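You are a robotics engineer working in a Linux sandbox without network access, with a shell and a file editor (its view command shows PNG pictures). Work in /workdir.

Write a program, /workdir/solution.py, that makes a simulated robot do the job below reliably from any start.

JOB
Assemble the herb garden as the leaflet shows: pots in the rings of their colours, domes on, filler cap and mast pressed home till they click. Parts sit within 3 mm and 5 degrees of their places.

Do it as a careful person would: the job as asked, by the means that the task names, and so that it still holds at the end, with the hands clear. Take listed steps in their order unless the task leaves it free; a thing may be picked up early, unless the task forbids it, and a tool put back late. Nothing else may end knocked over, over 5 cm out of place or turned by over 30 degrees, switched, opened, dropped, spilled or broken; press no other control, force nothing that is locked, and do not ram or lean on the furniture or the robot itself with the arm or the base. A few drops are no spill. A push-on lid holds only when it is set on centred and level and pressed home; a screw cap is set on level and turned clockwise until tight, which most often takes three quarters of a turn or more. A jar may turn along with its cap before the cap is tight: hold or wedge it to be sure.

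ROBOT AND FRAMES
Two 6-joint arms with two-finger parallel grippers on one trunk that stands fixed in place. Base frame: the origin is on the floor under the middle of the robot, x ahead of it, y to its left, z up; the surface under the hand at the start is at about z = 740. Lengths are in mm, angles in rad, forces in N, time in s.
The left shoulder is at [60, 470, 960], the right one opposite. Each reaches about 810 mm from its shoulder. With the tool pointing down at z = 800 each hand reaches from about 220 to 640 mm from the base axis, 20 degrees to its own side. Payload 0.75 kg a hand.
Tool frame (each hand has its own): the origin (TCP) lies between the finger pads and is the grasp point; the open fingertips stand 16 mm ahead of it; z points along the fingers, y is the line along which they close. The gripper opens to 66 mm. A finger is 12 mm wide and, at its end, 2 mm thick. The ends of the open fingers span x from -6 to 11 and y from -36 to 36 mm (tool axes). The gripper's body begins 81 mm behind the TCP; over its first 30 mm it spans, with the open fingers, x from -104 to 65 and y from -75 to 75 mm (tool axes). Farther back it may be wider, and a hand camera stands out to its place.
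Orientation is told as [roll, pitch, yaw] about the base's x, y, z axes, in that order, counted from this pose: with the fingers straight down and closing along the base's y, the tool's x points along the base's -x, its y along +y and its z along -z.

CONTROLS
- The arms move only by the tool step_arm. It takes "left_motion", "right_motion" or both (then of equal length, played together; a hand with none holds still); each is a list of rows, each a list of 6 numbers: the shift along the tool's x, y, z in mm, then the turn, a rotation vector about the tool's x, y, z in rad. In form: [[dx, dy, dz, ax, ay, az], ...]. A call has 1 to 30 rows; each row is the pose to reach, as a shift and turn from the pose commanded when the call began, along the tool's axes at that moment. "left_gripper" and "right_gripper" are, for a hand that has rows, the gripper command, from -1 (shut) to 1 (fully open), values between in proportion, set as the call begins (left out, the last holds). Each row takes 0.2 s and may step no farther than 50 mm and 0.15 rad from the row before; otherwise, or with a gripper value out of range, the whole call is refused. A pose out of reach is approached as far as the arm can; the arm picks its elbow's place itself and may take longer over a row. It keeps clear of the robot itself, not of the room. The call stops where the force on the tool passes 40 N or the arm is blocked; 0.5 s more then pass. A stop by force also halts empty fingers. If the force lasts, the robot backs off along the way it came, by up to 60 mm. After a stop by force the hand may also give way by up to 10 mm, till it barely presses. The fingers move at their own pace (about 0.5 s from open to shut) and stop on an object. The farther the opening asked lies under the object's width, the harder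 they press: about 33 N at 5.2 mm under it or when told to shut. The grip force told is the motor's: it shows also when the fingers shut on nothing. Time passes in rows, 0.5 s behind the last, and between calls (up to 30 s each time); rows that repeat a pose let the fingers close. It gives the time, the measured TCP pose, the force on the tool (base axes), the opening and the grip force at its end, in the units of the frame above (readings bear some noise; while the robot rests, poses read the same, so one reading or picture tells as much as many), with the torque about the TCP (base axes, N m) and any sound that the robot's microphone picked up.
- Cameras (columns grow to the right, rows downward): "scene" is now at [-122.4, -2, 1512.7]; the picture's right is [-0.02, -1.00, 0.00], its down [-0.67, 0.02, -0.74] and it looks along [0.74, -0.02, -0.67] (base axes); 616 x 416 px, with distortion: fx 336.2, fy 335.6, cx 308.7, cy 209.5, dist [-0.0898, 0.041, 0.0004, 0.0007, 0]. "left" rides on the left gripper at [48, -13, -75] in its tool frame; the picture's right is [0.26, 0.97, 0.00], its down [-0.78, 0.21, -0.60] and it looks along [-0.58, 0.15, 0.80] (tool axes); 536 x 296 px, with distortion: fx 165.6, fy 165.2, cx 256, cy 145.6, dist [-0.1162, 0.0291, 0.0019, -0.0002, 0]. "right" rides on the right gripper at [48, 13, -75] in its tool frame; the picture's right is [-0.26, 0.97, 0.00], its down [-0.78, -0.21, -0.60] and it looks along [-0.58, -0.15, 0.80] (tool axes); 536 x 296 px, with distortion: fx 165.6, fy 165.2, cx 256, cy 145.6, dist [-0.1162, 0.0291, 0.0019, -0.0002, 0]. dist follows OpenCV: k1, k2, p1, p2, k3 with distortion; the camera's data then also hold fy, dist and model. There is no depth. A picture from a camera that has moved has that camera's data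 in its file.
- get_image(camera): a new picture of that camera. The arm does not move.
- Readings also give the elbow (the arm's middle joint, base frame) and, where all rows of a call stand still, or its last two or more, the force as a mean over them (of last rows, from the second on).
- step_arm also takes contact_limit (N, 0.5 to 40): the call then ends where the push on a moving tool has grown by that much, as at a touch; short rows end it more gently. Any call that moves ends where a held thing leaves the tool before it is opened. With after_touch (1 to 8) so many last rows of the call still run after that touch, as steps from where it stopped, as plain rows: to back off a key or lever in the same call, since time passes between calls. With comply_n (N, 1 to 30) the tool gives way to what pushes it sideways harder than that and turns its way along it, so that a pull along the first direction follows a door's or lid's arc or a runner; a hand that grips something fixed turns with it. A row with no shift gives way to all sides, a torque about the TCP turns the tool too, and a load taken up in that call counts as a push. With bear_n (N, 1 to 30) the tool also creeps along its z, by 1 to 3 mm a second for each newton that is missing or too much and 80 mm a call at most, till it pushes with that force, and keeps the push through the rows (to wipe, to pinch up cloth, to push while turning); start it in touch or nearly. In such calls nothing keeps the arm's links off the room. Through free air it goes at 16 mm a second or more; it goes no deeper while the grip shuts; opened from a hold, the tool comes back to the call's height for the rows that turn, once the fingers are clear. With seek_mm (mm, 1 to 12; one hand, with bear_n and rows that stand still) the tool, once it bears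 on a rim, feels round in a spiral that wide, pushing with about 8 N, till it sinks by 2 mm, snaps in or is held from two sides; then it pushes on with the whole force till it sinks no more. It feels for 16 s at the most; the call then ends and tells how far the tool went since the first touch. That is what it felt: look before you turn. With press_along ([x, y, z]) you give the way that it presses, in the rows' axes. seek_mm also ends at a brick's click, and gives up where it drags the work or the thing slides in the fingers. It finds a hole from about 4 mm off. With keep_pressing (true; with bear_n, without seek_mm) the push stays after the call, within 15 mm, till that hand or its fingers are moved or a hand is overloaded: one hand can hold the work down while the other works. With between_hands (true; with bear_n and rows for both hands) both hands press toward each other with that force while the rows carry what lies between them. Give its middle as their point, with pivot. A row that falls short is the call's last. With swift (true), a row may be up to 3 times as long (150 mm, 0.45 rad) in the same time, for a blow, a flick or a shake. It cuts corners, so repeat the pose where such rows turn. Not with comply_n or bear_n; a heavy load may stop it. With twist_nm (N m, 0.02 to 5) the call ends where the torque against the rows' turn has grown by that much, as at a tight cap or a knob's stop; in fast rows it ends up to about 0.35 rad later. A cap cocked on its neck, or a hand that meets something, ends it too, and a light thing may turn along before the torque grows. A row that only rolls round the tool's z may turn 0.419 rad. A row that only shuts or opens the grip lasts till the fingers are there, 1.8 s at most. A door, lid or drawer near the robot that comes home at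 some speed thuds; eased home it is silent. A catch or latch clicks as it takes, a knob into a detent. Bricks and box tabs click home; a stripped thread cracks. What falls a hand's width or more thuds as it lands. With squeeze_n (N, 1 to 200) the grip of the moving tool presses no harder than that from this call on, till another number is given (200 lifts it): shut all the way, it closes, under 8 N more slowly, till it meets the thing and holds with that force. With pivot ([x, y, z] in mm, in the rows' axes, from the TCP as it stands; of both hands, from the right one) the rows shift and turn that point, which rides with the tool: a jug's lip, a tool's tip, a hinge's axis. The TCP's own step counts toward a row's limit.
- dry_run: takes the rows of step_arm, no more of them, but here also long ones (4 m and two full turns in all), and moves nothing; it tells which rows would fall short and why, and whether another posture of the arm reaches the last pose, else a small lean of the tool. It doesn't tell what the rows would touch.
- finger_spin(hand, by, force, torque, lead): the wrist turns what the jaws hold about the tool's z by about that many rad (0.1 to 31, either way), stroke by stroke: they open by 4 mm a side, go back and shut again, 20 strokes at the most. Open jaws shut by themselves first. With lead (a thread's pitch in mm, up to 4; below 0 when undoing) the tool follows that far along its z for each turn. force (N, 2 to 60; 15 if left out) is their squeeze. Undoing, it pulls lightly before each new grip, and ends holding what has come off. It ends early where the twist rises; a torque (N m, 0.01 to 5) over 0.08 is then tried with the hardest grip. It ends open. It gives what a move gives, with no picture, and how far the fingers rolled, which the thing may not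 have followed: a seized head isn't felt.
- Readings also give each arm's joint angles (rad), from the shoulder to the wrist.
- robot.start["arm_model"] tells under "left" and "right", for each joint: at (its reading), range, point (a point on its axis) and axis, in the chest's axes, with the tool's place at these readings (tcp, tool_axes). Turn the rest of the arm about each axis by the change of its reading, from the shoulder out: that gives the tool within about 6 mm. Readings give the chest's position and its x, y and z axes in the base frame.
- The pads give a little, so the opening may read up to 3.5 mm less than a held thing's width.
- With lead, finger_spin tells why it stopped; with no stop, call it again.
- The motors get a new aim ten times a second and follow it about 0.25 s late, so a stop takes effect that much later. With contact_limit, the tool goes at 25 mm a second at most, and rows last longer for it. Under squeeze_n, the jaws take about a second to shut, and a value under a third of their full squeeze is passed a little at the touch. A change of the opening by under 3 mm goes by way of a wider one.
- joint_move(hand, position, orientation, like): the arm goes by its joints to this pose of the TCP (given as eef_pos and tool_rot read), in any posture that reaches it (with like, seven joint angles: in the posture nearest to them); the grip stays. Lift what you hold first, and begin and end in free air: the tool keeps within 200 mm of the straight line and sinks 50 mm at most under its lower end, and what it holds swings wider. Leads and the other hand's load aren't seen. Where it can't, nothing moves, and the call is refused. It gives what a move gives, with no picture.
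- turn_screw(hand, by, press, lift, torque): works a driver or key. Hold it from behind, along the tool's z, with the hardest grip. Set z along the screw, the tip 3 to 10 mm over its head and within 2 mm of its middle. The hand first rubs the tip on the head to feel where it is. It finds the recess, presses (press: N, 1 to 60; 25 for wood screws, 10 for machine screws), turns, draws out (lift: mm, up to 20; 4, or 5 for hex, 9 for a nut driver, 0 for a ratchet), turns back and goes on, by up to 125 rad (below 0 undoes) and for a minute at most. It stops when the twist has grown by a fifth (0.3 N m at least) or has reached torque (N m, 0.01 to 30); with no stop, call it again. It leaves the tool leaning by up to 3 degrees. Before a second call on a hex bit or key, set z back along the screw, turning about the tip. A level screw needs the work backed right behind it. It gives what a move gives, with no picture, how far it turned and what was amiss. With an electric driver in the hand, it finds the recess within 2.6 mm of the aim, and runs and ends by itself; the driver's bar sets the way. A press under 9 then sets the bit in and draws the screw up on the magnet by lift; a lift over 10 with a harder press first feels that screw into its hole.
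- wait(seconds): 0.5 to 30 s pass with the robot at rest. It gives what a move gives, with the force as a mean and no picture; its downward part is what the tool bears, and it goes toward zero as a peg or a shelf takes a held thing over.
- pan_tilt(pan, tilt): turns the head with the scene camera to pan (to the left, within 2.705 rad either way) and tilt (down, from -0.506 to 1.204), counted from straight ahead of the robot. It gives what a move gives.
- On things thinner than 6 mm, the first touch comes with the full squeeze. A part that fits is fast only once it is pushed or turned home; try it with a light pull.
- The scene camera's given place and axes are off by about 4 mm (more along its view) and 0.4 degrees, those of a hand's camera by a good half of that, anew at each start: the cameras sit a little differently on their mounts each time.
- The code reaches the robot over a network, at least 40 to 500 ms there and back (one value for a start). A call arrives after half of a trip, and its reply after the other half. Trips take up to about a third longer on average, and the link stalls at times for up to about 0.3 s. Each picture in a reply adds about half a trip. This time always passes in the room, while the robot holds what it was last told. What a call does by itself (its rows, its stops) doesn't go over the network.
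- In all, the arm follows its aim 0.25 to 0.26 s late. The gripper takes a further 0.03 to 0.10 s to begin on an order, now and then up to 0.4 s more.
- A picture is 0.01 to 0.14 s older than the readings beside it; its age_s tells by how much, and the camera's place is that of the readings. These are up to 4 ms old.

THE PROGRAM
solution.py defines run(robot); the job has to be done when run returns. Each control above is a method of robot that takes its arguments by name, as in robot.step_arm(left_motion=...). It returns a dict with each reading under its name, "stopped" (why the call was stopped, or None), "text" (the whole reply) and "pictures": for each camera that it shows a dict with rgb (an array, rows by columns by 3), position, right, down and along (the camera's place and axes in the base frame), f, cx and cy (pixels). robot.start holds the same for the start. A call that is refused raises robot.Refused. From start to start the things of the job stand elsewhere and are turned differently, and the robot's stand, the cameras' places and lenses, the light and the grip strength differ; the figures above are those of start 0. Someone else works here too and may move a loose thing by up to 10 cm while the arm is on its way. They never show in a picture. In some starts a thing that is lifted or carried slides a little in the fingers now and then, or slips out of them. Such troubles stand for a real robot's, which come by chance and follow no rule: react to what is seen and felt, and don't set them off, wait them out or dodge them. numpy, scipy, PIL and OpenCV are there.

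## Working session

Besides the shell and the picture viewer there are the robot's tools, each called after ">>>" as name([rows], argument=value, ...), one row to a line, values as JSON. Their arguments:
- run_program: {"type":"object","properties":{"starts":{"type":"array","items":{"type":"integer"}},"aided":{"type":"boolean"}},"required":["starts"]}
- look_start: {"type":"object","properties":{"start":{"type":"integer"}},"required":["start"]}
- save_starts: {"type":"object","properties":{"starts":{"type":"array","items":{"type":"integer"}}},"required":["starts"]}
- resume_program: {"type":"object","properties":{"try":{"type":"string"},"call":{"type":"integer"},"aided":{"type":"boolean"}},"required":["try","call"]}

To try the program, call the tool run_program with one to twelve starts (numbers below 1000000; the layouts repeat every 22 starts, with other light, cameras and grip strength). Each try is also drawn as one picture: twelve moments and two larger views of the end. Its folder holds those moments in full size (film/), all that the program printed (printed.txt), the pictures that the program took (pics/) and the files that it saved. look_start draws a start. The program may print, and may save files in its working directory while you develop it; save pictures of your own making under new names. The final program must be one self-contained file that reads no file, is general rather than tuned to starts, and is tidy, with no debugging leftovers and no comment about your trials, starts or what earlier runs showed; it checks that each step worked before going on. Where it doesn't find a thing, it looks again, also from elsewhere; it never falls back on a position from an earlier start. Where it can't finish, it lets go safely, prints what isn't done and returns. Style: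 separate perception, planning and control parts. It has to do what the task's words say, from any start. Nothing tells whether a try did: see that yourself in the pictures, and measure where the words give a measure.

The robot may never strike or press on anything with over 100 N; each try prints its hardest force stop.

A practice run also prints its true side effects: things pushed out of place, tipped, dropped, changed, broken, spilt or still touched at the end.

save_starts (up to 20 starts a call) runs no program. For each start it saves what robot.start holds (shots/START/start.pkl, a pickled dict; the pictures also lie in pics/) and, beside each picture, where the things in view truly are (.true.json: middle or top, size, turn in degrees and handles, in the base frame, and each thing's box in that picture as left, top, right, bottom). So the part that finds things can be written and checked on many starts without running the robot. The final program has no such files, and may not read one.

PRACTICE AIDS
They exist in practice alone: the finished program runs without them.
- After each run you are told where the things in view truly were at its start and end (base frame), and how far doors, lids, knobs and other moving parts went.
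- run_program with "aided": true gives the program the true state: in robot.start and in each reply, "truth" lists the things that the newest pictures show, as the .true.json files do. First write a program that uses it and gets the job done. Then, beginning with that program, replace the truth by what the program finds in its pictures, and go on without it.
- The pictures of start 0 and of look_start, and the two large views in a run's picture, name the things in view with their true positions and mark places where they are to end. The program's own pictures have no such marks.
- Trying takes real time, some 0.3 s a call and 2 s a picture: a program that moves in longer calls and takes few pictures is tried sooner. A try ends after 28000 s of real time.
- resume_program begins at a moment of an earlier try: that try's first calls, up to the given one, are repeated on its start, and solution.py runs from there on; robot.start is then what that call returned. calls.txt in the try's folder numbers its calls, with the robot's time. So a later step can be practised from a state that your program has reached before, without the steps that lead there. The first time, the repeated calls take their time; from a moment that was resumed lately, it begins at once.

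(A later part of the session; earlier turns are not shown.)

```bash
cd /workdir; cat src/g_routes.py src/h_calibration.py src/i_choices.py src/m_arm.py
```

```text
REACH = 585.0
CRUISE_Z = TABLE_Z + 125


def bearing(side, point):
    return float(np.arctan2(*(point[:2] - SHOULDER[side][:2])[::-1]))


def stretch(side, tool):
    return norm(tool[:3, 3] - HAND * tool[:3, 2] - SHOULDER[side])


def posture(side, tool, near=np.array([0.0, 0, 1.5, 0, 1.2, 0])):
    """Joint angles for the pose that keep away from the arm's limits, or None."""
    wrist = tool[:3, 3] - HAND * tool[:3, 2] - SHOULDER[side]
    if not 280 < norm(wrist) < REACH or norm(wrist[:2]) < 200:
        return None
    q = joint_angles(side, tool, near)
    if q is None or abs(q[4]) < 0.25 or (q < JOINT_LOW + 0.12).any() or (q > JOINT_HIGH - 0.12).any():
        return None
    return q


def drawn_in(side, tool, limit=REACH - 10, least=0.0):
    """The pose, shifted level toward the shoulder as far as it takes to reach it."""
    wrist = tool[:3, 3] - HAND * tool[:3, 2] - SHOULDER[side]
    excess = norm(wrist[:2]) - np.sqrt(max(limit ** 2 - wrist[2] ** 2, 1.0))
    return shifted(tool, -max(excess, least) * unit(wrist * (1, 1, 0)))


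def viewpoint(side, target, distance, heading, lean, spin=0.0, aim=18 * DEG):
    """A tool pose whose camera has the target in the clear, ahead of the fingers."""
    tool = leaning((0, 0, 0), heading, lean, spin)
    camera = np.array([48, 13 if side == "right" else -13, -75])
    return drawn_in(side, shifted(tool, target - apply(tool, camera + distance * (rot(-Y * aim) @ Z))))


def straight(start, goal, step=25.0):
    """The poses after the start on the straight way to the goal."""
    twist = twist_between(start, goal)
    count = int(max(1, np.ceil(norm(twist[:3]) / step), np.ceil(norm(twist[3:]) / (0.004 * step))))
    return [nudged(start, twist * k / count) for k in range(1, count + 1)]


def follow(side, q, poses):
    """The joint angles that go through the poses without a jump, or None."""
    path = []
    for tool in poses:
        following = posture(side, tool, q)
        if following is None or np.abs(following - q).max() > 0.45:
            return None
        path.append(q := following)
    return path


def finger_points():
    lines = [((x0, y0, 15.6), (x1, y1, z1)) for x0, x1, z1 in ((-3, -25, -52), (3.6, 0, -48), (9.5, 21, -40))
             for y0, y1 in ((0, 5.5), (3.2, 26.5))]
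    blade = np.vstack([np.linspace(a, b, 9) for a, b in lines])
    return np.vstack([blade, list(itertools.product((-20, 3, 26), (7, 26.5), (-55, -70)))])


FINGER_POINTS = finger_points()
HAND_BALLS = np.array([(x, y, -96, 17) for x in (-25, 0, 25) for y in np.linspace(-60, 60, 6)]
                      + [(48, y, -86, 19) for y in (-13, 13)]
                      + [(x, y, z, 20) for x in (-55, -85) for y in (-12, 12) for z in (-100, -130)]
                      + [(0, 0, -140, 45), (0, 0, -195, 45)], float)


def arm_balls(side, q, opening, cargo=None):
    """Rows of x, y, z and radius that cover the arm and its cargo (points in the tool frame)."""
    tool, points, _ = chain(side, q)
    finger = FINGER_POINTS + Y * opening / 2
    dots = np.vstack([finger, finger * (1, -1, 1)] + ([] if cargo is None else [cargo]))
    links = np.vstack([np.linspace(points[1], points[2], 5)[1:], np.linspace(points[2], points[3], 6)])
    return np.vstack([np.c_[apply(tool, dots), np.zeros(len(dots))],
                      np.c_[apply(tool, HAND_BALLS[:, :3]), HAND_BALLS[:, 3]],
                      np.c_[links, np.full(len(links), 42.0)]])


def clearance(things, centres, radii=0.0):
    """How far each ball is from the posed shapes, up to 50 mm."""
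    radii = np.broadcast_to(radii, len(centres))
    gap = np.full(len(centres), 50.0)
    for shape, T in things:
        local = apply(inv(T), centres)
        for solid in shape.solids:
            near = (np.maximum(solid.low - local, local - solid.high).max(1) < radii + 50).nonzero()
            gap[near] = np.minimum(gap[near], solid.distance(local[near]) - radii[near])
    return gap


class Room:
    """What an arm must keep clear of: the table, its own stand, posed shapes and the other arm."""

    def __init__(self, things, other_arm):
        self.things = things + [(STAND, np.eye(4))]
        self.other_arm = other_arm[other_arm[:, 3] > 0]

    def gaps(self, balls):
        """The least clearance of each set of balls."""
        balls = np.asarray(balls)
        centres, radii = balls[..., :3].reshape(-1, 3), balls[..., 3].ravel()
        apart = (cdist(centres, self.other_arm[:, :3]) - self.other_arm[:, 3]).min(1) - 15
        gap = np.minimum(clearance(self.things, centres, radii), np.minimum(apart, centres[:, 2] - TABLE_Z) - radii)
        return gap.reshape(len(balls), -1).min(1)


def route(side, q, goal, room, opening, cargo=None, margin=30.0):
    """Joint angles along a way to the goal that keeps clear of the room, or None."""
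    start, last = chain(side, q)[0], posture(side, goal, q)
    if last is None:
        return None
    near = norm((goal - start)[:2, 3]) < 60
    ways = [[goal]] if near or min(start[2, 3], goal[2, 3]) > CRUISE_Z else []
    lifts = [(rise, back) for rise in (0, 40, 80, 130, 200, 280) for back in (0, 60, 140)]
    for rise, back in sorted(lifts, key=lambda lift: lift[0] + 1.5 * lift[1]):
        height = min(max(start[2, 3], goal[2, 3], 0 if near else CRUISE_Z) + rise, 1120)
        above = [drawn_in(side, shifted(T, Z * max(height - T[2, 3], 0)), REACH - 3, back) for T in (start, goal)]
        ways += [[above[1], goal], [above[0], goal], above + [goal]]
    first_gap, last_gap = room.gaps([arm_balls(side, end, opening, cargo) for end in (q, last)])
    best, least_lack = None, 0.6
    for way in ways:
        poses = [T for a, b in zip([start] + way, way) if norm(twist_between(a, b)) > 1e-6 for T in straight(a, b)]
        path = follow(side, q, poses or [goal])
        if path is None:
            continue
        dense = np.array([p for a, b in zip([q] + path, path) for p in ((a + b) / 2, b)])
        balls = np.array([arm_balls(side, p, opening, cargo) for p in dense])
        tips = balls[:, 0, :3]
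        near_start = first_gap - 2 + 0.15 * np.linalg.norm(tips - apply(start, FINGER_POINTS[0] + Y * opening / 2), axis=1)
        near_goal = last_gap - 2 + 0.15 * np.linalg.norm(tips - tips[-1], axis=1)
        wanted = np.minimum(margin, np.minimum(near_start, near_goal))
        lack = ((wanted - room.gaps(balls)) / np.maximum(wanted, 4.0)).max()
        if lack <= 0:
            return path
        if lack < least_lack:
            best, least_lack = path, lack
    return best


class Calibration:
    """Finds both arms' joint offsets from sightings of the trough, which stands level on the table."""

    OFFSET_SPREAD = np.array([1.2, 1.2, 1.2, 3.0, 2.0, 3.0]) * DEG
    NOISE = np.array([1.0, 1.0, 1.2, 0.3 * DEG, 0.3 * DEG, 0.3 * DEG])

    def __init__(self, trough):
        self.prior = np.r_[np.zeros(12), trough[:2, 3], yaw_of(trough)]
        self.spread = np.r_[self.OFFSET_SPREAD, self.OFFSET_SPREAD, 5.0, 5.0, 1.0 * DEG]
        self.state, self.covariance = self.prior, np.diag(self.spread ** 2)
        self.sightings = []

    def offsets(self, side, state=None):
        state = self.state if state is None else state
        return state[:6] if side == "left" else state[6:12]

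    def trough(self, state=None):
        x, y, yaw = (self.state if state is None else state)[12:]
        return upright(x, y, TABLE_Z, yaw)

    def _miss(self, state, side, read_q, relative):
        tool = chain(side, read_q + self.offsets(side, state))[0]
        return twist_between(self.trough(state), tool @ relative)

    def _gains(self, function):
        return np.array([(function(self.state + step) - function(self.state)) / step.sum()
                         for step in np.diag(self.spread * 1e-3)]).T

    def expected(self, side, read_q):
        """Where the trough should appear from these joint readings."""
        relative = inv(chain(side, read_q + self.offsets(side))[0]) @ self.trough()
        gains = self._gains(lambda state: self._miss(state, side, read_q, relative))
        covariance = gains @ self.covariance @ gains.T + np.diag((2 * self.NOISE) ** 2)
        return Fit(self.trough(), np.linalg.cholesky(covariance))

    def add(self, side, read_q, tool, fit):
        spread = np.hypot(self.NOISE, np.linalg.norm(fit.slack, axis=1))
        self.sightings.append((side, read_q, inv(tool) @ fit.T, spread))
        for _ in range(5):
            trust = [1 / noise / np.sqrt(1 + np.mean((self._miss(self.state, *seen) / noise) ** 2) / 4)
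                     for *seen, noise in self.sightings]

            def misses(state):
                return np.concatenate([(state - self.prior) / self.spread]
                                      + [self._miss(state, *s[:3]) * w for s, w in zip(self.sightings, trust)])

            gains = self._gains(misses)
            self.covariance = np.linalg.inv(gains.T @ gains)
            self.state = self.state - self.covariance @ gains.T @ misses(self.state)


HOVER = 22.0


def backed(tool, distance):
    """The pose on the way in to a grip, which runs between straight down and along the fingers."""
    return shifted(tool, distance * unit(Z - tool[:3, 2]))


def lifted(tool, height):
    return shifted(tool, Z * height)


def effort(side, poses, room, opening):
    """How awkward the poses are for the arm; infinite if one is out of reach or touches something."""
    postures = [posture(side, poses[0])]
    if postures[0] is None or follow(side, postures[0], straight(poses[0], poses[-1])) is None:
        return np.inf
    postures += [posture(side, tool, postures[0]) for tool in poses[1:]]
    if any(q is None for q in postures):
        return np.inf
    gap = room.gaps([arm_balls(side, q, opening) for q in postures]).min()
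    q = postures[0]
    strain = (max(max(stretch(side, tool) for tool in poses) - 540, 0) / 25) ** 2
    return np.inf if gap < 0.5 else strain + 8 * np.exp(-gap / 4) + 0.4 * (q[3] ** 2 + q[5] ** 2) + 0.1 / q[4] ** 2


def easiest(options, cost):
    """The least cost and the option that has it."""
    costs = [cost(option) for option in options]
    return min(costs), options[int(np.argmin(costs))]


def taking_effort(side, tool, room, opening):
    return effort(side, [tool, lifted(tool, 45), backed(tool, 20), backed(tool, 45), backed(tool, 70)], room, opening)


def best_turn(part, seat, held, room):
    """The effort and the turn of the part with which it is best set on its seat."""
    def cost(turn):
        tool = seat @ turn @ inv(held)
        return effort(part.hand, [tool, backed(tool, 20), backed(tool, 50), lifted(tool, part.entry + HOVER)],
                      room, grip_width(part.shape, inv(held)) + 8)

    return easiest(part.turns, cost)


def best_grip(part, lies, seat, room):
    """The effort and the tool's pose in the part's frame that serve best both to take it and to set it."""
    plans = []
    for rank, grip in enumerate(part.grips):
        opening = grip_width(part.shape, grip) + 12
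        taking, turn = easiest(part.turns, lambda t: taking_effort(part.hand, lies @ t @ grip, room, opening))
        plans.append((0.4 * rank + taking + best_turn(part, seat, inv(grip), room)[0], turn @ grip))
        if plans[-1][0] < 0.4 * rank + 1.0:
            break
    return min(plans, key=lambda plan: plan[0])


def best_viewpoint(side, target, distance, turn, lean, room):
    """A clear viewpoint near the one that is turned so far from the arm's own bearing."""
    def candidate(change):
        extra_turn, extra_lean, extra_distance = change
        return viewpoint(side, target, distance + extra_distance,
                         bearing(side, target) + turn + extra_turn * DEG, lean + extra_lean * DEG)

    def cost(change):
        q = posture(side, candidate(change))
        gap = -1 if q is None else room.gaps([arm_balls(side, q, 66)])[0]
        return np.inf if gap < 12 else norm(np.divide(change, (15, 10, 20))) + max(30 - gap, 0) / 4

    least, change = easiest(list(itertools.product((0, -15, 15, -30, 30), (0, -10, 10, 20), (0, 25, 50, 90))), cost)
    return None if least == np.inf else candidate(change)


def farthest_reach(trough):
    """The most that an arm must stretch to fit a part with the trough standing there."""
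    where, most = {"trough": trough}, 0.0
    for name, part in PARTS.items():
        where[name] = where[part.base] @ part.seat
        above = lifted(where[name], part.entry + HOVER)
        turns = part.turns[::max(len(part.turns) // 8, 1)]
        most = max(most, min(stretch(part.hand, above @ turn @ grip) for turn in turns for grip in part.grips[:2]))
    return most


def best_trough_place(start, things):
    """Where to draw the trough so that both arms reach all of it and it touches nothing on its way."""
    outline = TROUGH.hull_points()

    def cost(goal):
        twist = twist_between(start, goal)
        return (max(farthest_reach(goal) - 545, 0) / 10) ** 2 + norm(twist[:3]) / 80 + (twist[5] / (15 * DEG)) ** 2

    def crowding(goal):
        way = np.vstack([apply(T, outline) for T in straight(start, goal, 40)])
        return (max(22 - clearance(things, way).min(), 0) / 4) ** 2

    goals = [upright(x, y, TABLE_Z, yaw * DEG)
             for x in range(360, 431, 14) for y in range(-50, 31, 10) for yaw in range(-114, -83, 6)]
    best, least = start, cost(start)
    for own, goal in sorted(((cost(goal), goal) for goal in goals), key=lambda pair: pair[0]):
        if own < least and own + crowding(goal) < least:
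            best, least = goal, own + crowding(goal)
    return best


# ======================================================================
# Control
# ======================================================================

class Setback(Exception):
    """A step did not go as planned."""


class Arm:
    """Moves one tool to true poses, making up for the joints' offsets, play and softness."""

    STIFFNESS = np.array([170.0, 280.0, 280.0, 85.0, 250.0, 12.0])

    def __init__(self, robot, side):
        self.robot, self.side = robot, side
        self.home = leaning(SHOULDER[side] + (280, 0, 70), 0, 0)
        self.offsets = np.zeros(6)
        self.trim = np.zeros((2, 6))
        self.going = np.zeros(6)
        self.strain = np.zeros(6)
        self.cargo, self.held, self.clicked = None, None, False
        self.note(robot.start)
        self.command = self.read
        self.camera = HandCamera(robot.start["pictures"][side], self.read, self.opening)

    @property
    def q(self):
        return self.read_q + self.offsets

    @property
    def tool(self):
        return chain(self.side, self.q)[0]

    def note(self, reply):
        side, self.reply = self.side, reply
        self.opening = reply[side + "_opening"]
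        for line in reply.get("text", "").splitlines():
            if line.startswith("heard") and ("snap" in line or "click" in line or "pop" in line):
                self.clicked = "pop" not in line
        self.read_q = np.delete(reply[side + "_joint angles"], 2)
        turn = Rotation.from_euler("xyz", reply[side + "_tool_rot"]).as_matrix()
        self.note_pose(pose(reply[side + "_eef_pos"], turn @ FINGERS_DOWN))

    def note_pose(self, read):
        """Refine the coarse joint readings by the finer reading of the tool's pose."""
        scale = np.array([1, 1, 1, 200, 200, 200.0])
        jacobian = arm_jacobian(self.side, self.read_q) * scale[:, None]
        miss = twist_between(chain(self.side, self.read_q)[0], read) * scale
        self.read_q = self.read_q + np.linalg.solve(jacobian.T @ jacobian + 100 * np.eye(6), jacobian.T @ miss)
        self.read = read

    def look(self):
        picture = self.robot.get_image(camera=self.side)["pictures"][self.side]
        self.note_pose(self.camera.read_tool(picture))
        return self.camera.view(picture, self.tool, self.opening)

    def lead(self, q, going):
        """How far each joint's aim must lie ahead of it while it goes down (-1) or up (1)."""
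        torque = gravity_torque(self.side, q)
        middle = np.array([0, -5, -6, 0, 0, 0]) - torque * (0, 2.9, 0, 10, 8, 10)
        play = np.array([2.5, 12 + 1.1 * torque[1], 7.3, 2.5, 3, 3])
        return (middle + going * play) / 1000 + self.trim.mean(0) + going * (self.trim[1] - self.trim[0]) / 2

    def rows(self, path, forces):
        """The poses to command so that the joints follow the path and the tool pushes with the forces."""
        aims, before = [], self.q + self.strain
        for q, force in zip(path, np.broadcast_to(forces, (len(path), 3))):
            self.strain = arm_jacobian(self.side, q)[:3].T @ force / 1000 / self.STIFFNESS
            aim = q + self.strain
            self.going = np.clip(self.going + (aim - before) / 0.0008, -1, 1)
            aims.append(chain(self.side, aim - self.offsets + self.lead(q, self.going))[0])
            before = aim
        return aims

    def run(self, path, forces=0.0, rest=1, opening=None):
        fingers = {} if opening is None else {self.side + "_gripper": opening / 33 - 1}
        play({self: self.rows(path, forces)}, rest, **fingers)

    def learn(self, wanted):
        """Adjust the leads by what the last free move fell short of the wanted joint angles."""
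        short = np.clip(wanted - self.q, -0.03, 0.03)
        share = np.array([1 - self.going, 1 + self.going]) / 2
        self.trim += short * (0.3 + 0.7 * share) * (0.4, 0.7, 0.5, 0.15, 0.2, 0.15)

    def miss(self, goal):
        twist = twist_between(self.tool, goal)
        return norm(twist[:3]) + 60 * norm(twist[3:])

    def way_through(self, goals, step):
        poses = [T for a, b in zip([self.tool] + goals, goals) for T in straight(a, b, step)]
        path = follow(self.side, self.q, poses)
        if path is None:
            raise Setback(f"the {self.side} arm cannot reach there")
        return path

    def glide(self, *goals, step=25.0):
        """Go straight through the goals, which may lie in touch with something."""
        self.run(self.way_through(list(goals), step))

    def steer(self, goal, step):
        """Go straight to a goal in free air."""
        path = self.way_through([goal], step)
        self.run(path)
        self.learn(path[-1])

    def press(self, newtons):
        """Push straight down and ease off again."""
        ramp = np.r_[np.linspace(0.15, 1, 6), 1, 1, 1, 0.7, 0.4, 0.1]
        self.run([self.q] * len(ramp), -newtons * np.outer(ramp, Z))

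    def grip(self, opening, **options):
        options[self.side + "_gripper"] = float(np.clip(opening / 33 - 1, -1, 1))
        play({self: [self.command]}, 2, **options)

    def park(self):
        self.note(self.robot.joint_move(hand=self.side, position=self.home[:3, 3].tolist(), orientation=[0, 0, 0]))
        self.command = self.home


def play(aims, rest=1, **options):
    """Send each arm through its poses; all lists are equally long."""
    arms = list(aims)
    frames, before = [], [arm.command for arm in arms]
    for frame in zip(*aims.values()):
        twists = [twist_between(a, b) for a, b in zip(before, frame)]
        count = 1 + int(max(max(norm(t[:3]) / 45, norm(t[3:]) / 0.14) for t in twists))
        frames += [[nudged(a, t * (k + 1) / count) for a, t in zip(before, twists)] for k in range(count)]
        before = frame
    frames += [before] * rest
    for first in range(0, len(frames), 30):
        chunk = frames[first:first + 30]
        for k, arm in enumerate(arms):
            local = [inv(arm.command) @ frame[k] for frame in chunk]
            options[arm.side + "_motion"] = [np.r_[T[:3, 3], rotvec(T[:3, :3])].tolist() for T in local]
        reply = arms[0].robot.step_arm(**options)
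        cut_short = reply["stopped"] or "out of reach" in reply["text"]
        for arm, last in zip(arms, chunk[-1]):
            arm.note(reply)
            arm.command = arm.read if cut_short else last
        if cut_short:
            raise Setback(reply["stopped"] or "a pose was out of reach")
```

```bash
cd /workdir; cat src/n_fitting.py src/p_job.py; cat dev/e7.py dev/devlib.py
```

```text
class Fitting:
    """Sets a held part on its seat, steering by the camera of this hand or of the other one."""

    UNSURE = slack_of(2.5, 2.0, 1.5, 1.5)
    DRIFT = slack_of(0.7, 0.7, 0.4, 0.4)

    def __init__(self, layout, arm, eye):
        self.layout, self.arm, self.eye = layout, arm, eye
        self.name, self.part = arm.cargo, PARTS[arm.cargo]
        self.seat = layout.seat(self.name)
        self.slack = self.UNSURE

    def offset(self):
        """The part's pose, counted from its seat."""
        return inv(self.seat) @ self.arm.tool @ self.arm.held

    def height(self):
        return self.offset()[2, 3]

    def stray(self):
        return norm(self.offset()[:2, 3])

    def tool_for(self, offset):
        return self.seat @ offset @ inv(self.arm.held)

    def measure(self):
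        arm, part = self.arm, self.part
        view = self.eye.look()
        hand = [] if self.eye is arm else [(hand_shape(arm.opening), arm.tool)]
        base = self.layout.sight(view, part.base, 3.0, hand + [(part.shape, arm.tool @ arm.held)])
        if base is None:
            raise Setback(f"the {part.base} is not where it was")
        seat = base.T @ part.seat
        expected = arm.tool @ arm.held if self.eye is arm else seat @ self.offset()
        fit = self.layout.track(view, self.name, Fit(expected, self.slack), hand)
        if fit is None:
            raise Setback(f"the {self.name} is not seen in the hand")
        self.seat, arm.held = seat, inv(arm.tool) @ fit.T
        self.slack = fit.carrying(np.eye(4), self.DRIFT).slack

    def line_up(self):
        """Come down in steps until the part hangs straight over its seat."""
        for clear in (10, 4, 4, 4, 4, 4):
            self.arm.steer(self.tool_for(pose(Z * (self.part.entry + clear))), 8)
            self.measure()
            if self.height() < self.part.entry + 8 and self.stray() < 1.4:
                return
        if self.stray() > 3:
            raise Setback(f"the {self.name} does not line up with its seat")

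    def tuck_in(self):
        """Dip one corner into the hole, push it against the walls, and level the part there."""
        x, y, lip = self.part.corner
        rise = min(10.0, abs(y) / 5)
        depth = 2 + 0.4 * rise

        def tipped(height, outward, share):
            corner = np.array([x + outward * np.sign(x), y + outward * np.sign(y), lip + height])
            return self.tool_for(pose(corner, rot(share * rise / 2 * np.array([-1 / y, 1 / x, 0]))) @ pose((-x, -y, 0)))

        self.arm.glide(tipped(3, -2.2, 1), tipped(-depth, -2.2, 1), tipped(-depth, 3.5, 1),
                       tipped(-depth - 3, 3.5, 0), tipped(-lip, 0, 0), step=2.5)

    def insert(self):
        """Lower the part into its seat; tells whether it went in."""
        if self.part.corner:
            self.tuck_in()
        else:
            self.arm.glide(self.tool_for(np.eye(4)), step=5)
        self.slack = self.UNSURE
        self.measure()
        lip = self.part.corner[2] if self.part.corner else self.part.entry
        return self.height() < (lip - 5 if self.part.clicks else 4)

    def centre(self):
        """Even out the play that the part has in its seat."""
        for _ in range(3):
            if self.stray() < 1.1 and self.height() < 2.5:
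                break
            self.arm.glide(self.tool_for(pose(Z * 0.5)))
            self.measure()

    def press_home(self):
        for newtons in (10, 16, 22, 28):
            if self.arm.clicked:
                break
            self.arm.press(newtons)
            self.measure()
        if not self.arm.clicked:
            raise Setback(f"the {self.name} does not click")

    def seat_part(self):
        self.arm.clicked = False
        for _ in range(4):
            self.line_up()
            if self.insert():
                return self.press_home() if self.part.clicks else self.centre()
            self.arm.glide(lifted(self.arm.tool, max(self.part.entry + 6 - self.height(), 4)), step=5)
        raise Setback(f"the {self.name} does not go in")


class Job:
    """The steps of the assembly."""

    def __init__(self, robot):
        self.robot = robot
        self.arms = {side: Arm(robot, side) for side in SHOULDER}
        self.layout = Layout()

    def other(self, arm):
        return self.arms["left" if arm.side == "right" else "right"]

    def room(self, arm, *without):
        other = self.other(arm)
        things = self.layout.things(*without) + [(hand_shape(other.opening), other.tool)]
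        if other.cargo:
            things.append((SHAPES[other.cargo], other.tool @ other.held))
        return Room(things, arm_balls(other.side, other.q, other.opening))

    def travel(self, arm, goal, opening=None):
        cargo = apply(arm.held, SHAPES[arm.cargo].hull_points()) if arm.cargo else None
        path = goal is not None and route(arm.side, arm.q, goal, self.room(arm), max(arm.opening, opening or 0), cargo)
        if not path:
            raise Setback(f"no clear way for the {arm.side} arm")
        arm.run(path, opening=opening)
        arm.learn(path[-1])

    def go_home(self, arm):
        """Clear the scene camera's view; a held part stays upright."""
        if norm((arm.tool - arm.home)[:3, 3]) < 40:
            return
        if arm.cargo:
            turn = rot(-Z * bearing(arm.side, arm.tool[:3, 3]))
            self.travel(arm, pose(arm.home[:3, 3] + (90, 0, -40), turn @ arm.tool[:3, :3]))
        else:
            self.travel(arm, arm.home, opening=66)

    # ---- calibration

    def calibrate(self):
        calibration = Calibration(self.layout.where["trough"])
        middle = apply(self.layout.where["trough"], (0, 0, 50))
        for arm in self.arms.values():
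            for turn, lean, spin in ((0, 25, 0), (-25, 35, -35), (25, 35, 35), (10, 15, -40), (-10, 15, 40)):
                heading = bearing(arm.side, middle) + turn * DEG
                self.travel(arm, viewpoint(arm.side, middle, 240, heading, lean * DEG, spin * DEG))
                view = arm.look()
                fit = self.layout.fit(view, "trough", calibration.expected(arm.side, arm.read_q))
                if fit.support > 0.62:
                    calibration.add(arm.side, arm.read_q, view.tool, fit)
                for each in self.arms.values():
                    each.offsets = calibration.offsets(each.side)
            self.go_home(arm)
        self.layout.put("trough", calibration.trough())

    # ---- taking a part

    def close_in(self, arm, name, grip):
        """Bring the open fingers round a thing, steering by the hand's camera; gives its pose."""
        opening = min(grip_width(SHAPES[name], grip) + 24, 66)
        self.travel(arm, backed(self.layout.where[name] @ grip, 70), opening=opening)
        doubt = 7.0
        for distance in (22, 0, 0, 0, 0):
            fit = self.layout.sight(arm.look(), name, doubt)
            if fit is None or not fit.count:
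                raise Setback(f"the {name} is not where it was")
            self.layout.correct(name, fit.T)
            goal, doubt = backed(fit.T @ grip, distance), 1.5
            if arm.miss(goal) < 2.2:
                break
            arm.steer(goal, 15)
        return fit.T

    def take(self, name):
        """Grip the part and lift it."""
        part, arm = PARTS[name], self.arms[PARTS[name].hand]
        cost, grip = best_grip(part, self.layout.where[name], self.layout.seat(name), self.room(arm, name))
        if cost == np.inf:
            raise Setback(f"no way to hold the {name}")
        lies = self.close_in(arm, name, grip)
        held = inv(arm.tool) @ lies
        held[1, 3] -= (held @ grip @ pose(PINCH))[1, 3]
        arm.grip(0)
        if abs(arm.opening + 1.5 - grip_width(part.shape, grip)) > 4:
            raise Setback(f"the fingers did not close on the {name}")
        del self.layout.where[name]
        arm.cargo, arm.held = name, held
        arm.glide(lifted(arm.tool, 45), step=10)
        self.check_hold(arm)

    def check_hold(self, arm):
        """Find the held part again, in case it has moved in the fingers."""
        fit = self.layout.track(arm.look(), arm.cargo, Fit(arm.tool @ arm.held, slack_of(1.5, 1.5, 1.5, 1.5)))
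        if fit is None:
            raise Setback(f"the {arm.cargo} is not seen in the hand")
        arm.held = inv(arm.tool) @ fit.T

    # ---- fitting a part

    def carry_over(self, arm):
        """Bring the held part above its seat, and a camera to where it sees both."""
        name, part = arm.cargo, PARTS[arm.cargo]
        seat = self.layout.seat(name)
        arm.held = arm.held @ inv(best_turn(part, seat, arm.held, self.room(arm))[1])
        self.travel(arm, lifted(seat, part.entry + HOVER) @ inv(arm.held))
        eye = self.other(arm) if part.watch else arm
        fitting = Fitting(self.layout, arm, eye)
        if part.watch:
            self.check_hold(arm)
            for turn, lean in ((25, 25), (-25, 35)):
                target = apply(seat, part.watch)
                self.travel(eye, best_viewpoint(eye.side, target, 160, turn * DEG, lean * DEG, self.room(eye)))
                fitting.measure()
        else:
            fitting.measure()
        return fitting

    def let_go(self, arm):
        name = arm.cargo
        self.layout.where[name] = arm.tool @ arm.held
        arm.cargo = None
        arm.grip(arm.opening + 12)
        arm.glide(backed(arm.tool, 45), step=12)

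    def check_seated(self, name, eye):
        part, view = PARTS[name], eye.look()
        self.layout.where[name] = self.layout.seat(name)
        hand = [(hand_shape(arm.opening), arm.tool) for arm in self.arms.values() if arm is not eye]
        base = self.layout.sight(view, part.base, 3.0, hand)
        fit = base and self.layout.track(view, name, base.carrying(part.seat, slack_of(1.5, 1.5, 1.5, 1.5)), hand)
        if fit is None:
            raise Setback(f"the {name} is not seen on its seat")
        self.last = offset = inv(base.T @ part.seat) @ fit.T
        if norm(offset[:3, 3]) > 3.5 or tilt_of(offset) > 4 * DEG:
            self.layout.where[name] = self.layout.seat(name) @ offset
            raise Setback(f"the {name} sits askew")
        self.layout.fitted.append(name)

    def fit_part(self, name):
        arm = self.arms[PARTS[name].hand]
        if arm.cargo is None:
            self.take(name)
        fitting = self.carry_over(arm)
        fitting.seat_part()
        self.let_go(arm)
        self.check_seated(name, fitting.eye)

    def recover(self):
        """After a setback: take the hands out of the way, with what they still hold."""
        for arm in self.arms.values():
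            if arm.cargo and arm.opening < grip_width(SHAPES[arm.cargo], inv(arm.held)) / 2:
                arm.cargo = None
            if norm((arm.tool - arm.home)[:3, 3]) > 40:
                if arm.cargo:
                    arm.glide(drawn_in(arm.side, lifted(arm.tool, PARTS[arm.cargo].entry + 10)), step=8)
                else:
                    arm.grip(arm.opening + 12)
                    arm.glide(backed(arm.tool, 45), step=12)
        for arm in self.arms.values():
            self.go_home(arm)

    # ---- the trough

    def draw_trough_near(self):
        start = self.layout.where["trough"]
        goal = best_trough_place(start, self.layout.things("trough", *self.layout.fitted))
        grips = {}
        for arm, sign in zip(self.arms.values(), (-1, 1)):
            room = self.room(arm, "trough")
            options = [grip for y in (-25, -40, -10) for grip in grips_at((133.5 * sign, y, 61), (15, 25, 35, 45), np.pi / 2)]
            grips[arm] = easiest(options, lambda g: sum(taking_effort(arm.side, T @ g, room, 34) for T in (start, goal)))[1]
            self.close_in(arm, "trough", grips[arm])
        for arm in grips:
            arm.grip(0)
        start = self.layout.where["trough"]
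        way = straight(start, goal, 8)
        pull = 8 * unit((goal - start)[:3, 3])
        holds = {arm: inv(start) @ arm.tool for arm in grips}
        play({arm: arm.rows(follow(arm.side, arm.q, [T @ hold for T in way]), pull) for arm, hold in holds.items()})
        play({arm: arm.rows([arm.q], 0 * pull) for arm in grips})
        ends = [arm.tool @ inv(hold) for arm, hold in holds.items()]
        self.layout.put("trough", levelled(sum(ends) / 2, TABLE_Z))
        for arm in grips:
            arm.grip(30)
        for arm in grips:
            arm.glide(backed(arm.tool, 70), step=15)
        fit = self.layout.sight(arm.look(), "trough", 5)
        if fit is None:
            raise Setback("the trough did not follow the hands")
        self.layout.correct("trough", fit.T)
RESUME = None
STEPS = ['float', 'drag', 'deck', 'cap', 'green pot', 'yellow pot', 'purple pot', 'green dome', 'yellow dome', 'purple dome', 'mast', 'lamp']
def truth_survey(job):
    truth = job.robot.get_image(camera='scene')['truth']; L = job.layout; held = [a.cargo for a in job.arms.values()]
    for t in truth:
        if t['tilt'] > 10: say('tilted', t['name'], t['centre'], t['tilt'])
    for n, T in truth_poses(truth).items():
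        if n not in L.fitted and n not in held and not (n.endswith('dome') and (n in L.where or L.fitted)) and T[2, 3] < 750:
            if n != 'trough' or n not in L.where or norm(T - L.where[n]) > 12: L.put(n, T)
    domes = [upright(*t['centre'][:2]) for t in truth if t['name'] == 'seedling dome' and t['foot_top_z'][0] < 745]
    for n in [c + ' dome' for c in RING_XY]:
        others = [T for m, T in L.where.items() if m.endswith('dome') and m != n]
        free = [T for T in domes if all(norm(T[:3, 3] - o[:3, 3]) > 20 for o in others)]
        if n not in L.fitted and n not in held and free: L.put(n, min(free, key=lambda T: norm(T - L.where.get(n, T))))
def bear_press(self, newtons):
    r = self.robot.step_arm(**{self.side + '_motion': [[0.0] * 6] * 12}, bear_n=newtons, comply_n=3, press_along=(self.command[:3, :3].T @ -Z).tolist())
    self.note(r); print('   bear', newtons, r[self.side + '_contact_force']); self.command = self.read
def own_press(self, newtons):
    q = self.q; ramp = np.r_[np.linspace(0.15, 1, 6), 1, 1, 1]
    self.run([q] * len(ramp), -newtons * np.outer(ramp, Z)); print('   press', newtons, self.reply[self.side + '_contact_force'], deg(twist_between(chain(self.side, q)[0], self.tool)))
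    self.run([self.q] * 3, -newtons * np.outer([0.6, 0.3, 0], Z))
Arm.press = own_press
def explore(robot):
    if RESUME:
        job = load_state(robot, '/workdir/runs/%s/state_%s.pkl' % (RESUME[0], RESUME[1].replace(' ', '_'))); steps = STEPS[STEPS.index(RESUME[1]):]
    else:
        job = Job(robot); steps = STEPS
        for a in job.arms.values(): a.park()
        robot.pan_tilt(pan=0.0, tilt=0.8)
        for k in range(3):
            truth_survey(job); TAG[0] = 'cal'; T0 = job.layout.where['trough']; job.calibrate(); truth_survey(job)
            if norm(job.layout.where['trough'] - T0) < 15: break
            say('trough moved')
    for name in steps:
        for attempt in range(3):
            TAG[0] = name; truth_survey(job); save_state(job, name)
            try:
                if name == 'drag': job.draw_trough_near(); print(job.layout.where['trough'][:2, 3], yaw_of(job.layout.where['trough']) / DEG)
                else: job.fit_part(name)
                print(fits())
                for a in job.arms.values(): job.go_home(a)
                print(report(job).get(name)); break
            except Setback as e:
                print('SETBACK', e, fits()); say(name, ':', str(e)[:150]); job.recover()
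        else: return
    print(report(job))


# ---- development aids ----
import pickle, time, traceback, sys
np.set_printoptions(precision=2, suppress=True, linewidth=200)
VIEWS, CALLS, TAG = [], [], ['']
say = print
LOG = []
def print(*a, **k): LOG.append(' '.join(' '.join(str(x) for x in a).split()))
class Logged:
    def __init__(s, r): s.r = r; s.start = r.start; s.Refused = r.Refused
    def __getattr__(s, name):
        def call(**k):
            o = getattr(s.r, name)(**k)
            CALLS.append(dict(name=name, args=k, tag=TAG[0], out={a: b for a, b in o.items() if a != 'pictures'}))
            if name == 'get_image' and k['camera'] == 'scene':
                VIEWS.append(dict(hand='scene', pic=o['pictures']['scene'], tag=TAG[0], truth=o.get('truth'), call=len(CALLS)))
            if name == 'get_image': s.last_image = o
            if name not in ('get_image',):
                ex = [l for l in o['text'].split('\n') if l.strip() and not l.startswith(('left_', 'right_', 'chest', 'head', 'time_s', 'truth', 'left joints', 'right joints'))]
                if ex or o.get('stopped'): print('   [%d %s]' % (CALL0[0] + len(CALLS), name), str(ex)[:200])
            return o
        return call
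_look = Arm.look
def look(self):
    v = _look(self); o = self.robot.last_image
    VIEWS.append(dict(hand=self.side, pic=o['pictures'][self.side], tool=v.tool, read_q=self.read_q.copy(), mount=self.camera.mount, opening=self.opening, tag=TAG[0], truth=o.get('truth'), call=len(CALLS)))
    return v
Arm.look = look
def dump(extra=None):
    open('log.txt', 'w').write('\n'.join(LOG) + '\n')
    pickle.dump(dict(views=VIEWS, calls=CALLS, extra=extra), open('log.pkl', 'wb'))
NAMES = {'herb trough': 'trough', 'pot deck': 'deck', 'grow lamp': 'lamp', 'lamp mast': 'mast', 'mast holder': 'holder', 'float gauge': 'float', 'filler cap': 'cap', 'basil pot': 'green pot', 'thyme pot': 'yellow pot', 'sage pot': 'purple pot', 'seedling dome': 'dome'}
def truth_poses(truth):
    out = {}; k = 0
    for t in truth:
        n = NAMES.get(t['name'])
        if n is None: continue
        if n == 'dome': n = list(RING_XY)[k] + ' dome'; k += 1
        T = upright(t['centre'][0], t['centre'][1], t['foot_top_z'][0], t['yaw'] * DEG)
        out[n] = T @ pose((0, -18.5, 0)) if n == 'trough' else T
    return out
def deg(t): return np.r_[t[:3], t[3:] / DEG]

def wrap_print(cls, name, fn):
    old = getattr(cls, name)
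    def new(self, *a, **k):
        r = old(self, *a, **k); fn(self, r, *a, **k); return r
    setattr(cls, name, new)
FITS = []
_locate = locate
def locate(views, shape, prior):
    f = _locate(views, shape, prior); n = [k for k, s in SHAPES.items() if s is shape]
    if n and VIEWS:
        VIEWS[-1].setdefault('fits', []).append((n[0], f.T, f.support, f.count, prior.T)); FITS.append('%s %.2f/%d' % (n[0], f.support, f.count))
    return f
def fits():
    s = ' | '.join(FITS); FITS.clear(); return s
def _m(self, r):
    rel = self.offset(); arm = self.arm
    print('  v%d off' % (len(VIEWS) - 1), rel[:3, 3], 'rot', np.array([rel[0, 2], rel[1, 2], wrap(yaw_of(rel), 2 * np.pi / len(self.part.turns))]) / DEG, 'F', arm.reply[arm.side + '_contact_force'], fits(), true_offset(arm.robot.last_image.get('truth'), self.name))
def true_offset(truth, name):
    if not truth: return ''
    key = 'seedling dome' if 'dome' in name else [k for k, v in NAMES.items() if v == name][0]
    W = truth_poses(truth); ts = [t for t in truth if t['name'] == key]
    if 'trough' not in W or not ts: return ''
    S = W['trough']; chainl = []; n = name
    while n != 'trough': chainl.append(n); n = PARTS[n].base
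    for n in chainl[::-1]: S = S @ PARTS[n].seat
    t = min(ts, key=lambda t: norm(t['centre'] - S[:3, 3]))
    return 'TRUE %s tilt %s' % (apply(inv(S), t['centre']) - Z * t['size'][2] / 2, t['tilt'])
wrap_print(Fitting, 'measure', _m)
wrap_print(Job, 'close_in', lambda self, r, arm, name, grip: print('  v%d close_in' % (len(VIEWS) - 1), name, deg(twist_between(r @ grip, arm.tool)), 'lean %.0f' % (np.arccos(-arm.tool[2, 2]) / DEG), fits()))
wrap_print(Job, 'check_hold', lambda self, r, arm: print('  v%d holds' % (len(VIEWS) - 1), arm.cargo, 'opening', arm.opening, 'tilt %.1f' % (tilt_of(arm.tool @ arm.held) / DEG), fits()))
wrap_print(Job, 'calibrate', lambda self, r: print('cal', [a.offsets / DEG for a in self.arms.values()], fits()))
wrap_print(Job, 'check_seated', lambda self, r, name, eye: print('  v%d seated' % (len(VIEWS) - 1), deg(twist_between(np.eye(4), self.last)), fits()))
def report(job):
    o = job.robot.get_image(camera='scene')
    if not o.get('truth'): return ''
    return {n: true_offset(o['truth'], n) for n in job.layout.fitted}
STATES = {}
CALL0 = [0]
def save_state(job, key):
    d = dict(layout=job.layout.__dict__, arms={s: {k: v for k, v in a.__dict__.items() if k not in ('robot', 'camera', 'reply')} for s, a in job.arms.items()},
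             cams={s: {k: v for k, v in a.camera.__dict__.items() if k != 'masks'} for s, a in job.arms.items()}, call=CALL0[0] + len(CALLS),
             rest={k: v for k, v in job.__dict__.items() if k not in ('robot', 'arms', 'layout')})
    open('state_%s.pkl' % key.replace(' ', '_'), 'wb').write(pickle.dumps(d)); print('== %s: call %d, t=%.0f' % (key, d['call'], max(c['out'].get('time_s', 0) for c in CALLS[-3:])))
def load_state(robot, path):
    d = pickle.load(open(path, 'rb')); job = Job.__new__(Job); job.robot = robot; job.layout = Layout(); job.layout.__dict__.update(d['layout']); job.arms = {}; job.__dict__.update(d['rest']); CALL0[0] = d['call']
    for s in d['arms']:
        a = job.arms[s] = Arm.__new__(Arm); a.__dict__.update(d['arms'][s]); a.robot = robot; a.camera = HandCamera.__new__(HandCamera); a.camera.__dict__.update(d['cams'][s]); a.camera.masks = {}; a.reply = {}
    return job
def run(robot):
    robot = Logged(robot)
    try: explore(robot)
    except Exception: print(traceback.format_exc()); say('CRASH', traceback.format_exc()[-200:])
    dump()
```

```bash
cd /workdir; cat dev/base.py dev/plan1.py dev/build.sh dev/lg.sh
```

```text
import sys,glob,pickle,json
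for f in sorted(glob.glob('/workdir/src/[a-y]_*.py')): exec(compile(open(f).read(),f,'exec'))
np.set_printoptions(precision=2,suppress=True,linewidth=200)
def draw(view,items,scale=3,crop=True,rot180=False,pad=15,size=None):
    im=cv2.resize(view.rgb.astype(np.uint8),None,fx=scale,fy=scale,interpolation=cv2.INTER_CUBIC)[:,:,::-1].copy()
    allp=[]
    for shape,T in items:
        o=Outline(view,shape,T)
        if not len(o): continue
        d,c=o.match(1.5)
        for p,dd,cc in zip(o.pixels,d,c):
            cv2.circle(im,tuple(np.rint((p+0.5)*scale-0.5).astype(int)),1,(0,255,0) if cc>0.15 and abs(dd)<0.9 else (0,0,255),-1)
        allp.append(o.pixels)
    if crop and allp:
        a=np.vstack(allp); lo=((a.min(0)-pad).clip(0)*scale).astype(int); hi=((a.max(0)+pad)*scale).astype(int)
        im=im[lo[1]:hi[1],lo[0]:hi[0]]
    if rot180: im=im[::-1,::-1].copy()
    return im
def montage(ims,cols,out='/workdir/m.png',cell=(400,300),labels=None):
    w,h=cell; M=np.zeros((h*((len(ims)+cols-1)//cols),w*cols,3),np.uint8)
    for k,i in enumerate(ims):
        s=min(w/i.shape[1],h/i.shape[0]); i=cv2.resize(i,(max(1,int(i.shape[1]*s)),max(1,int(i.shape[0]*s))),interpolation=cv2.INTER_AREA if s<1 else cv2.INTER_LINEAR)
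        if labels: cv2.putText(i,str(labels[k]),(2,12),0,0.45,(0,255,255),1)
        M[k//cols*h:k//cols*h+i.shape[0],k%cols*w:k%cols*w+i.shape[1]]=i
    cv2.imwrite(out,M)
R0=np.diag([-1.,1,-1])
def rotm(rpy): return Rotation.from_euler('xyz',rpy).as_matrix()@R0
_cams={}
def handcam(start,h):
    if (start,h) not in _cams:
        d=pickle.load(open(f'/workdir/shots/{start}/start.pkl','rb'))
        _cams[start,h]=HandCamera(d['pictures'][h],pose(d[h+'_eef_pos'],rotm(d[h+'_tool_rot'])),d[h+'_opening'])
    return _cams[start,h]
def load(run,start=''):
    p=glob.glob(f'/workdir/runs/{run:03d}_start{start}'+('' if start!='' else '*'))[0]; start=int(p.split('start')[1]); out=[]
    for e in pickle.load(open(p+'/log.pkl','rb')):
        c=handcam(start,e['hand']); v=c.view(e['pic'],c.read_tool(e['pic']),e['read'][e['hand']+'_opening']); v.e=e; v.start=start; out.append(v)
    return out
def things(start):
    T={}
    for c in ['scene','left','right']:
        for t in json.load(open(f'/workdir/shots/{start}/pics/000_{c}.true.json'))['things']: T[(t['name'],tuple(t['centre']))]=t
    return list(T.values())
OFF={'herb trough':(0,-18.5),'grow lamp':(0,0)}
def tpose(t):
    T=upright(t['centre'][0],t['centre'][1],t['foot_top_z'][0],t['yaw']*DEG)
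    return T@pose((*OFF.get(t['name'],(0,0)),0))
def true(start,name,i=0): return tpose([t for t in things(start) if t['name']==name][i])
NAMES = {'herb trough': 'trough', 'pot deck': 'deck', 'grow lamp': 'lamp', 'lamp mast': 'mast', 'mast holder': 'holder', 'float gauge': 'float', 'filler cap': 'cap', 'basil pot': 'green pot', 'thyme pot': 'yellow pot', 'sage pot': 'purple pot', 'seedling dome': 'dome'}
def tposes(truth):
    out={}; k=0
    for t in truth or []:
        n=NAMES.get(t['name'])
        if n is None: continue
        if n=='dome': n=list(RING_XY)[k]+' dome'; k+=1
        out[n]=tpose(t)
    return out
def deg(t): return np.r_[t[:3],t[3:]/DEG]
def views(run,start):
    L=pickle.load(open(f'/workdir/runs/{run:03d}_start{start}/log.pkl','rb')); out=[]; cams={}
    for e in L['views']:
        if e['hand']=='scene': v=View(e['pic'])
        else:
            h=e['hand']
            if h not in cams:
                c=HandCamera.__new__(HandCamera); c.mount=e['mount']; w=View(e['pic'],pose(rotation=rot(X*np.pi))); c.size=w.rgb.shape[1::-1]
                px=np.stack(np.meshgrid(*(np.arange(0.5,n,2) for n in c.size)),-1); c.rays=apply(c.mount@w.camera,w.on_plane(px,-200)); c.masks={}; cams[h]=c
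            v=cams[h].view(e['pic'],e['tool'],e['opening'])
        v.e=e; v.tag=e['tag']; v.hand=e['hand']; v.W=tposes(e['truth']); v.start=start; out.append(v)
    return out
def crop(v,p,r,scale=4):
    c=v.project(np.array(p,float)); k=max(8,int(r*v.focal[0]/norm(v.eye-p))); x,y=np.rint(c).astype(int)
    im=np.pad(v.rgb.astype(np.uint8),((400,400),(400,400),(0,0)))[np.clip(y,-200,500)+400-k:np.clip(y,-200,500)+400+k,np.clip(x,-200,700)+400-k:np.clip(x,-200,700)+400+k,::-1]
    im=cv2.resize(im,None,fx=scale,fy=scale,interpolation=cv2.INTER_CUBIC)
    return im if v.hand=='scene' else im[::-1,::-1].copy()
from base import *
import time
for s in (map(int,sys.argv[1:]) if len(sys.argv)>1 else range(22)):
    lay=Layout(); lay.where=tposes(things(s))
    home={h:arm_balls(h,posture(h,leaning(SHOULDER[h]+(280,0,70),0,0)),66) for h in SHOULDER}
    out=[]; t=time.time()
    for n,p in PARTS.items():
        if n=='deck':
            t0=time.time(); G=best_trough_place(lay.where['trough'],lay.things('trough','float')); lay.put('trough',G); out.append('[%d %d %d r%d %.1fs]'%(G[0,3],G[1,3],round(yaw_of(G)/DEG),farthest_reach(G),time.time()-t0))
        if n in lay.where:
            c,g=best_grip(p,lay.where[n],lay.seat(n),Room(lay.things(n),home['left' if p.hand=='right' else 'right']))
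            out.append('%s %.1f/%d'%(n[:1]+n.split()[-1][:2],c,round(np.arccos(-g[2,2])/DEG)))
        lay.where[n]=lay.seat(n); lay.fitted.append(n)
    print(s,' '.join(out),'%.0fs'%(time.time()-t),flush=True)
#!/bin/bash
# build.sh [dev files...] -> solution.py
cd /workdir; cat src/[a-z]_*.py > solution.py
for f in "$@"; do cat dev/$f >> solution.py; done
python -m py_compile solution.py && wc -l solution.py
#!/bin/bash
# lg.sh run start [from-pattern] [lines]
f=/workdir/runs/$(printf %03d $1)_start$2/log.txt
if [ -n "$3" ]; then grep -A${4:-15} -- "$3" $f | cut -c1-210; else cut -c1-210 $f; fi
```

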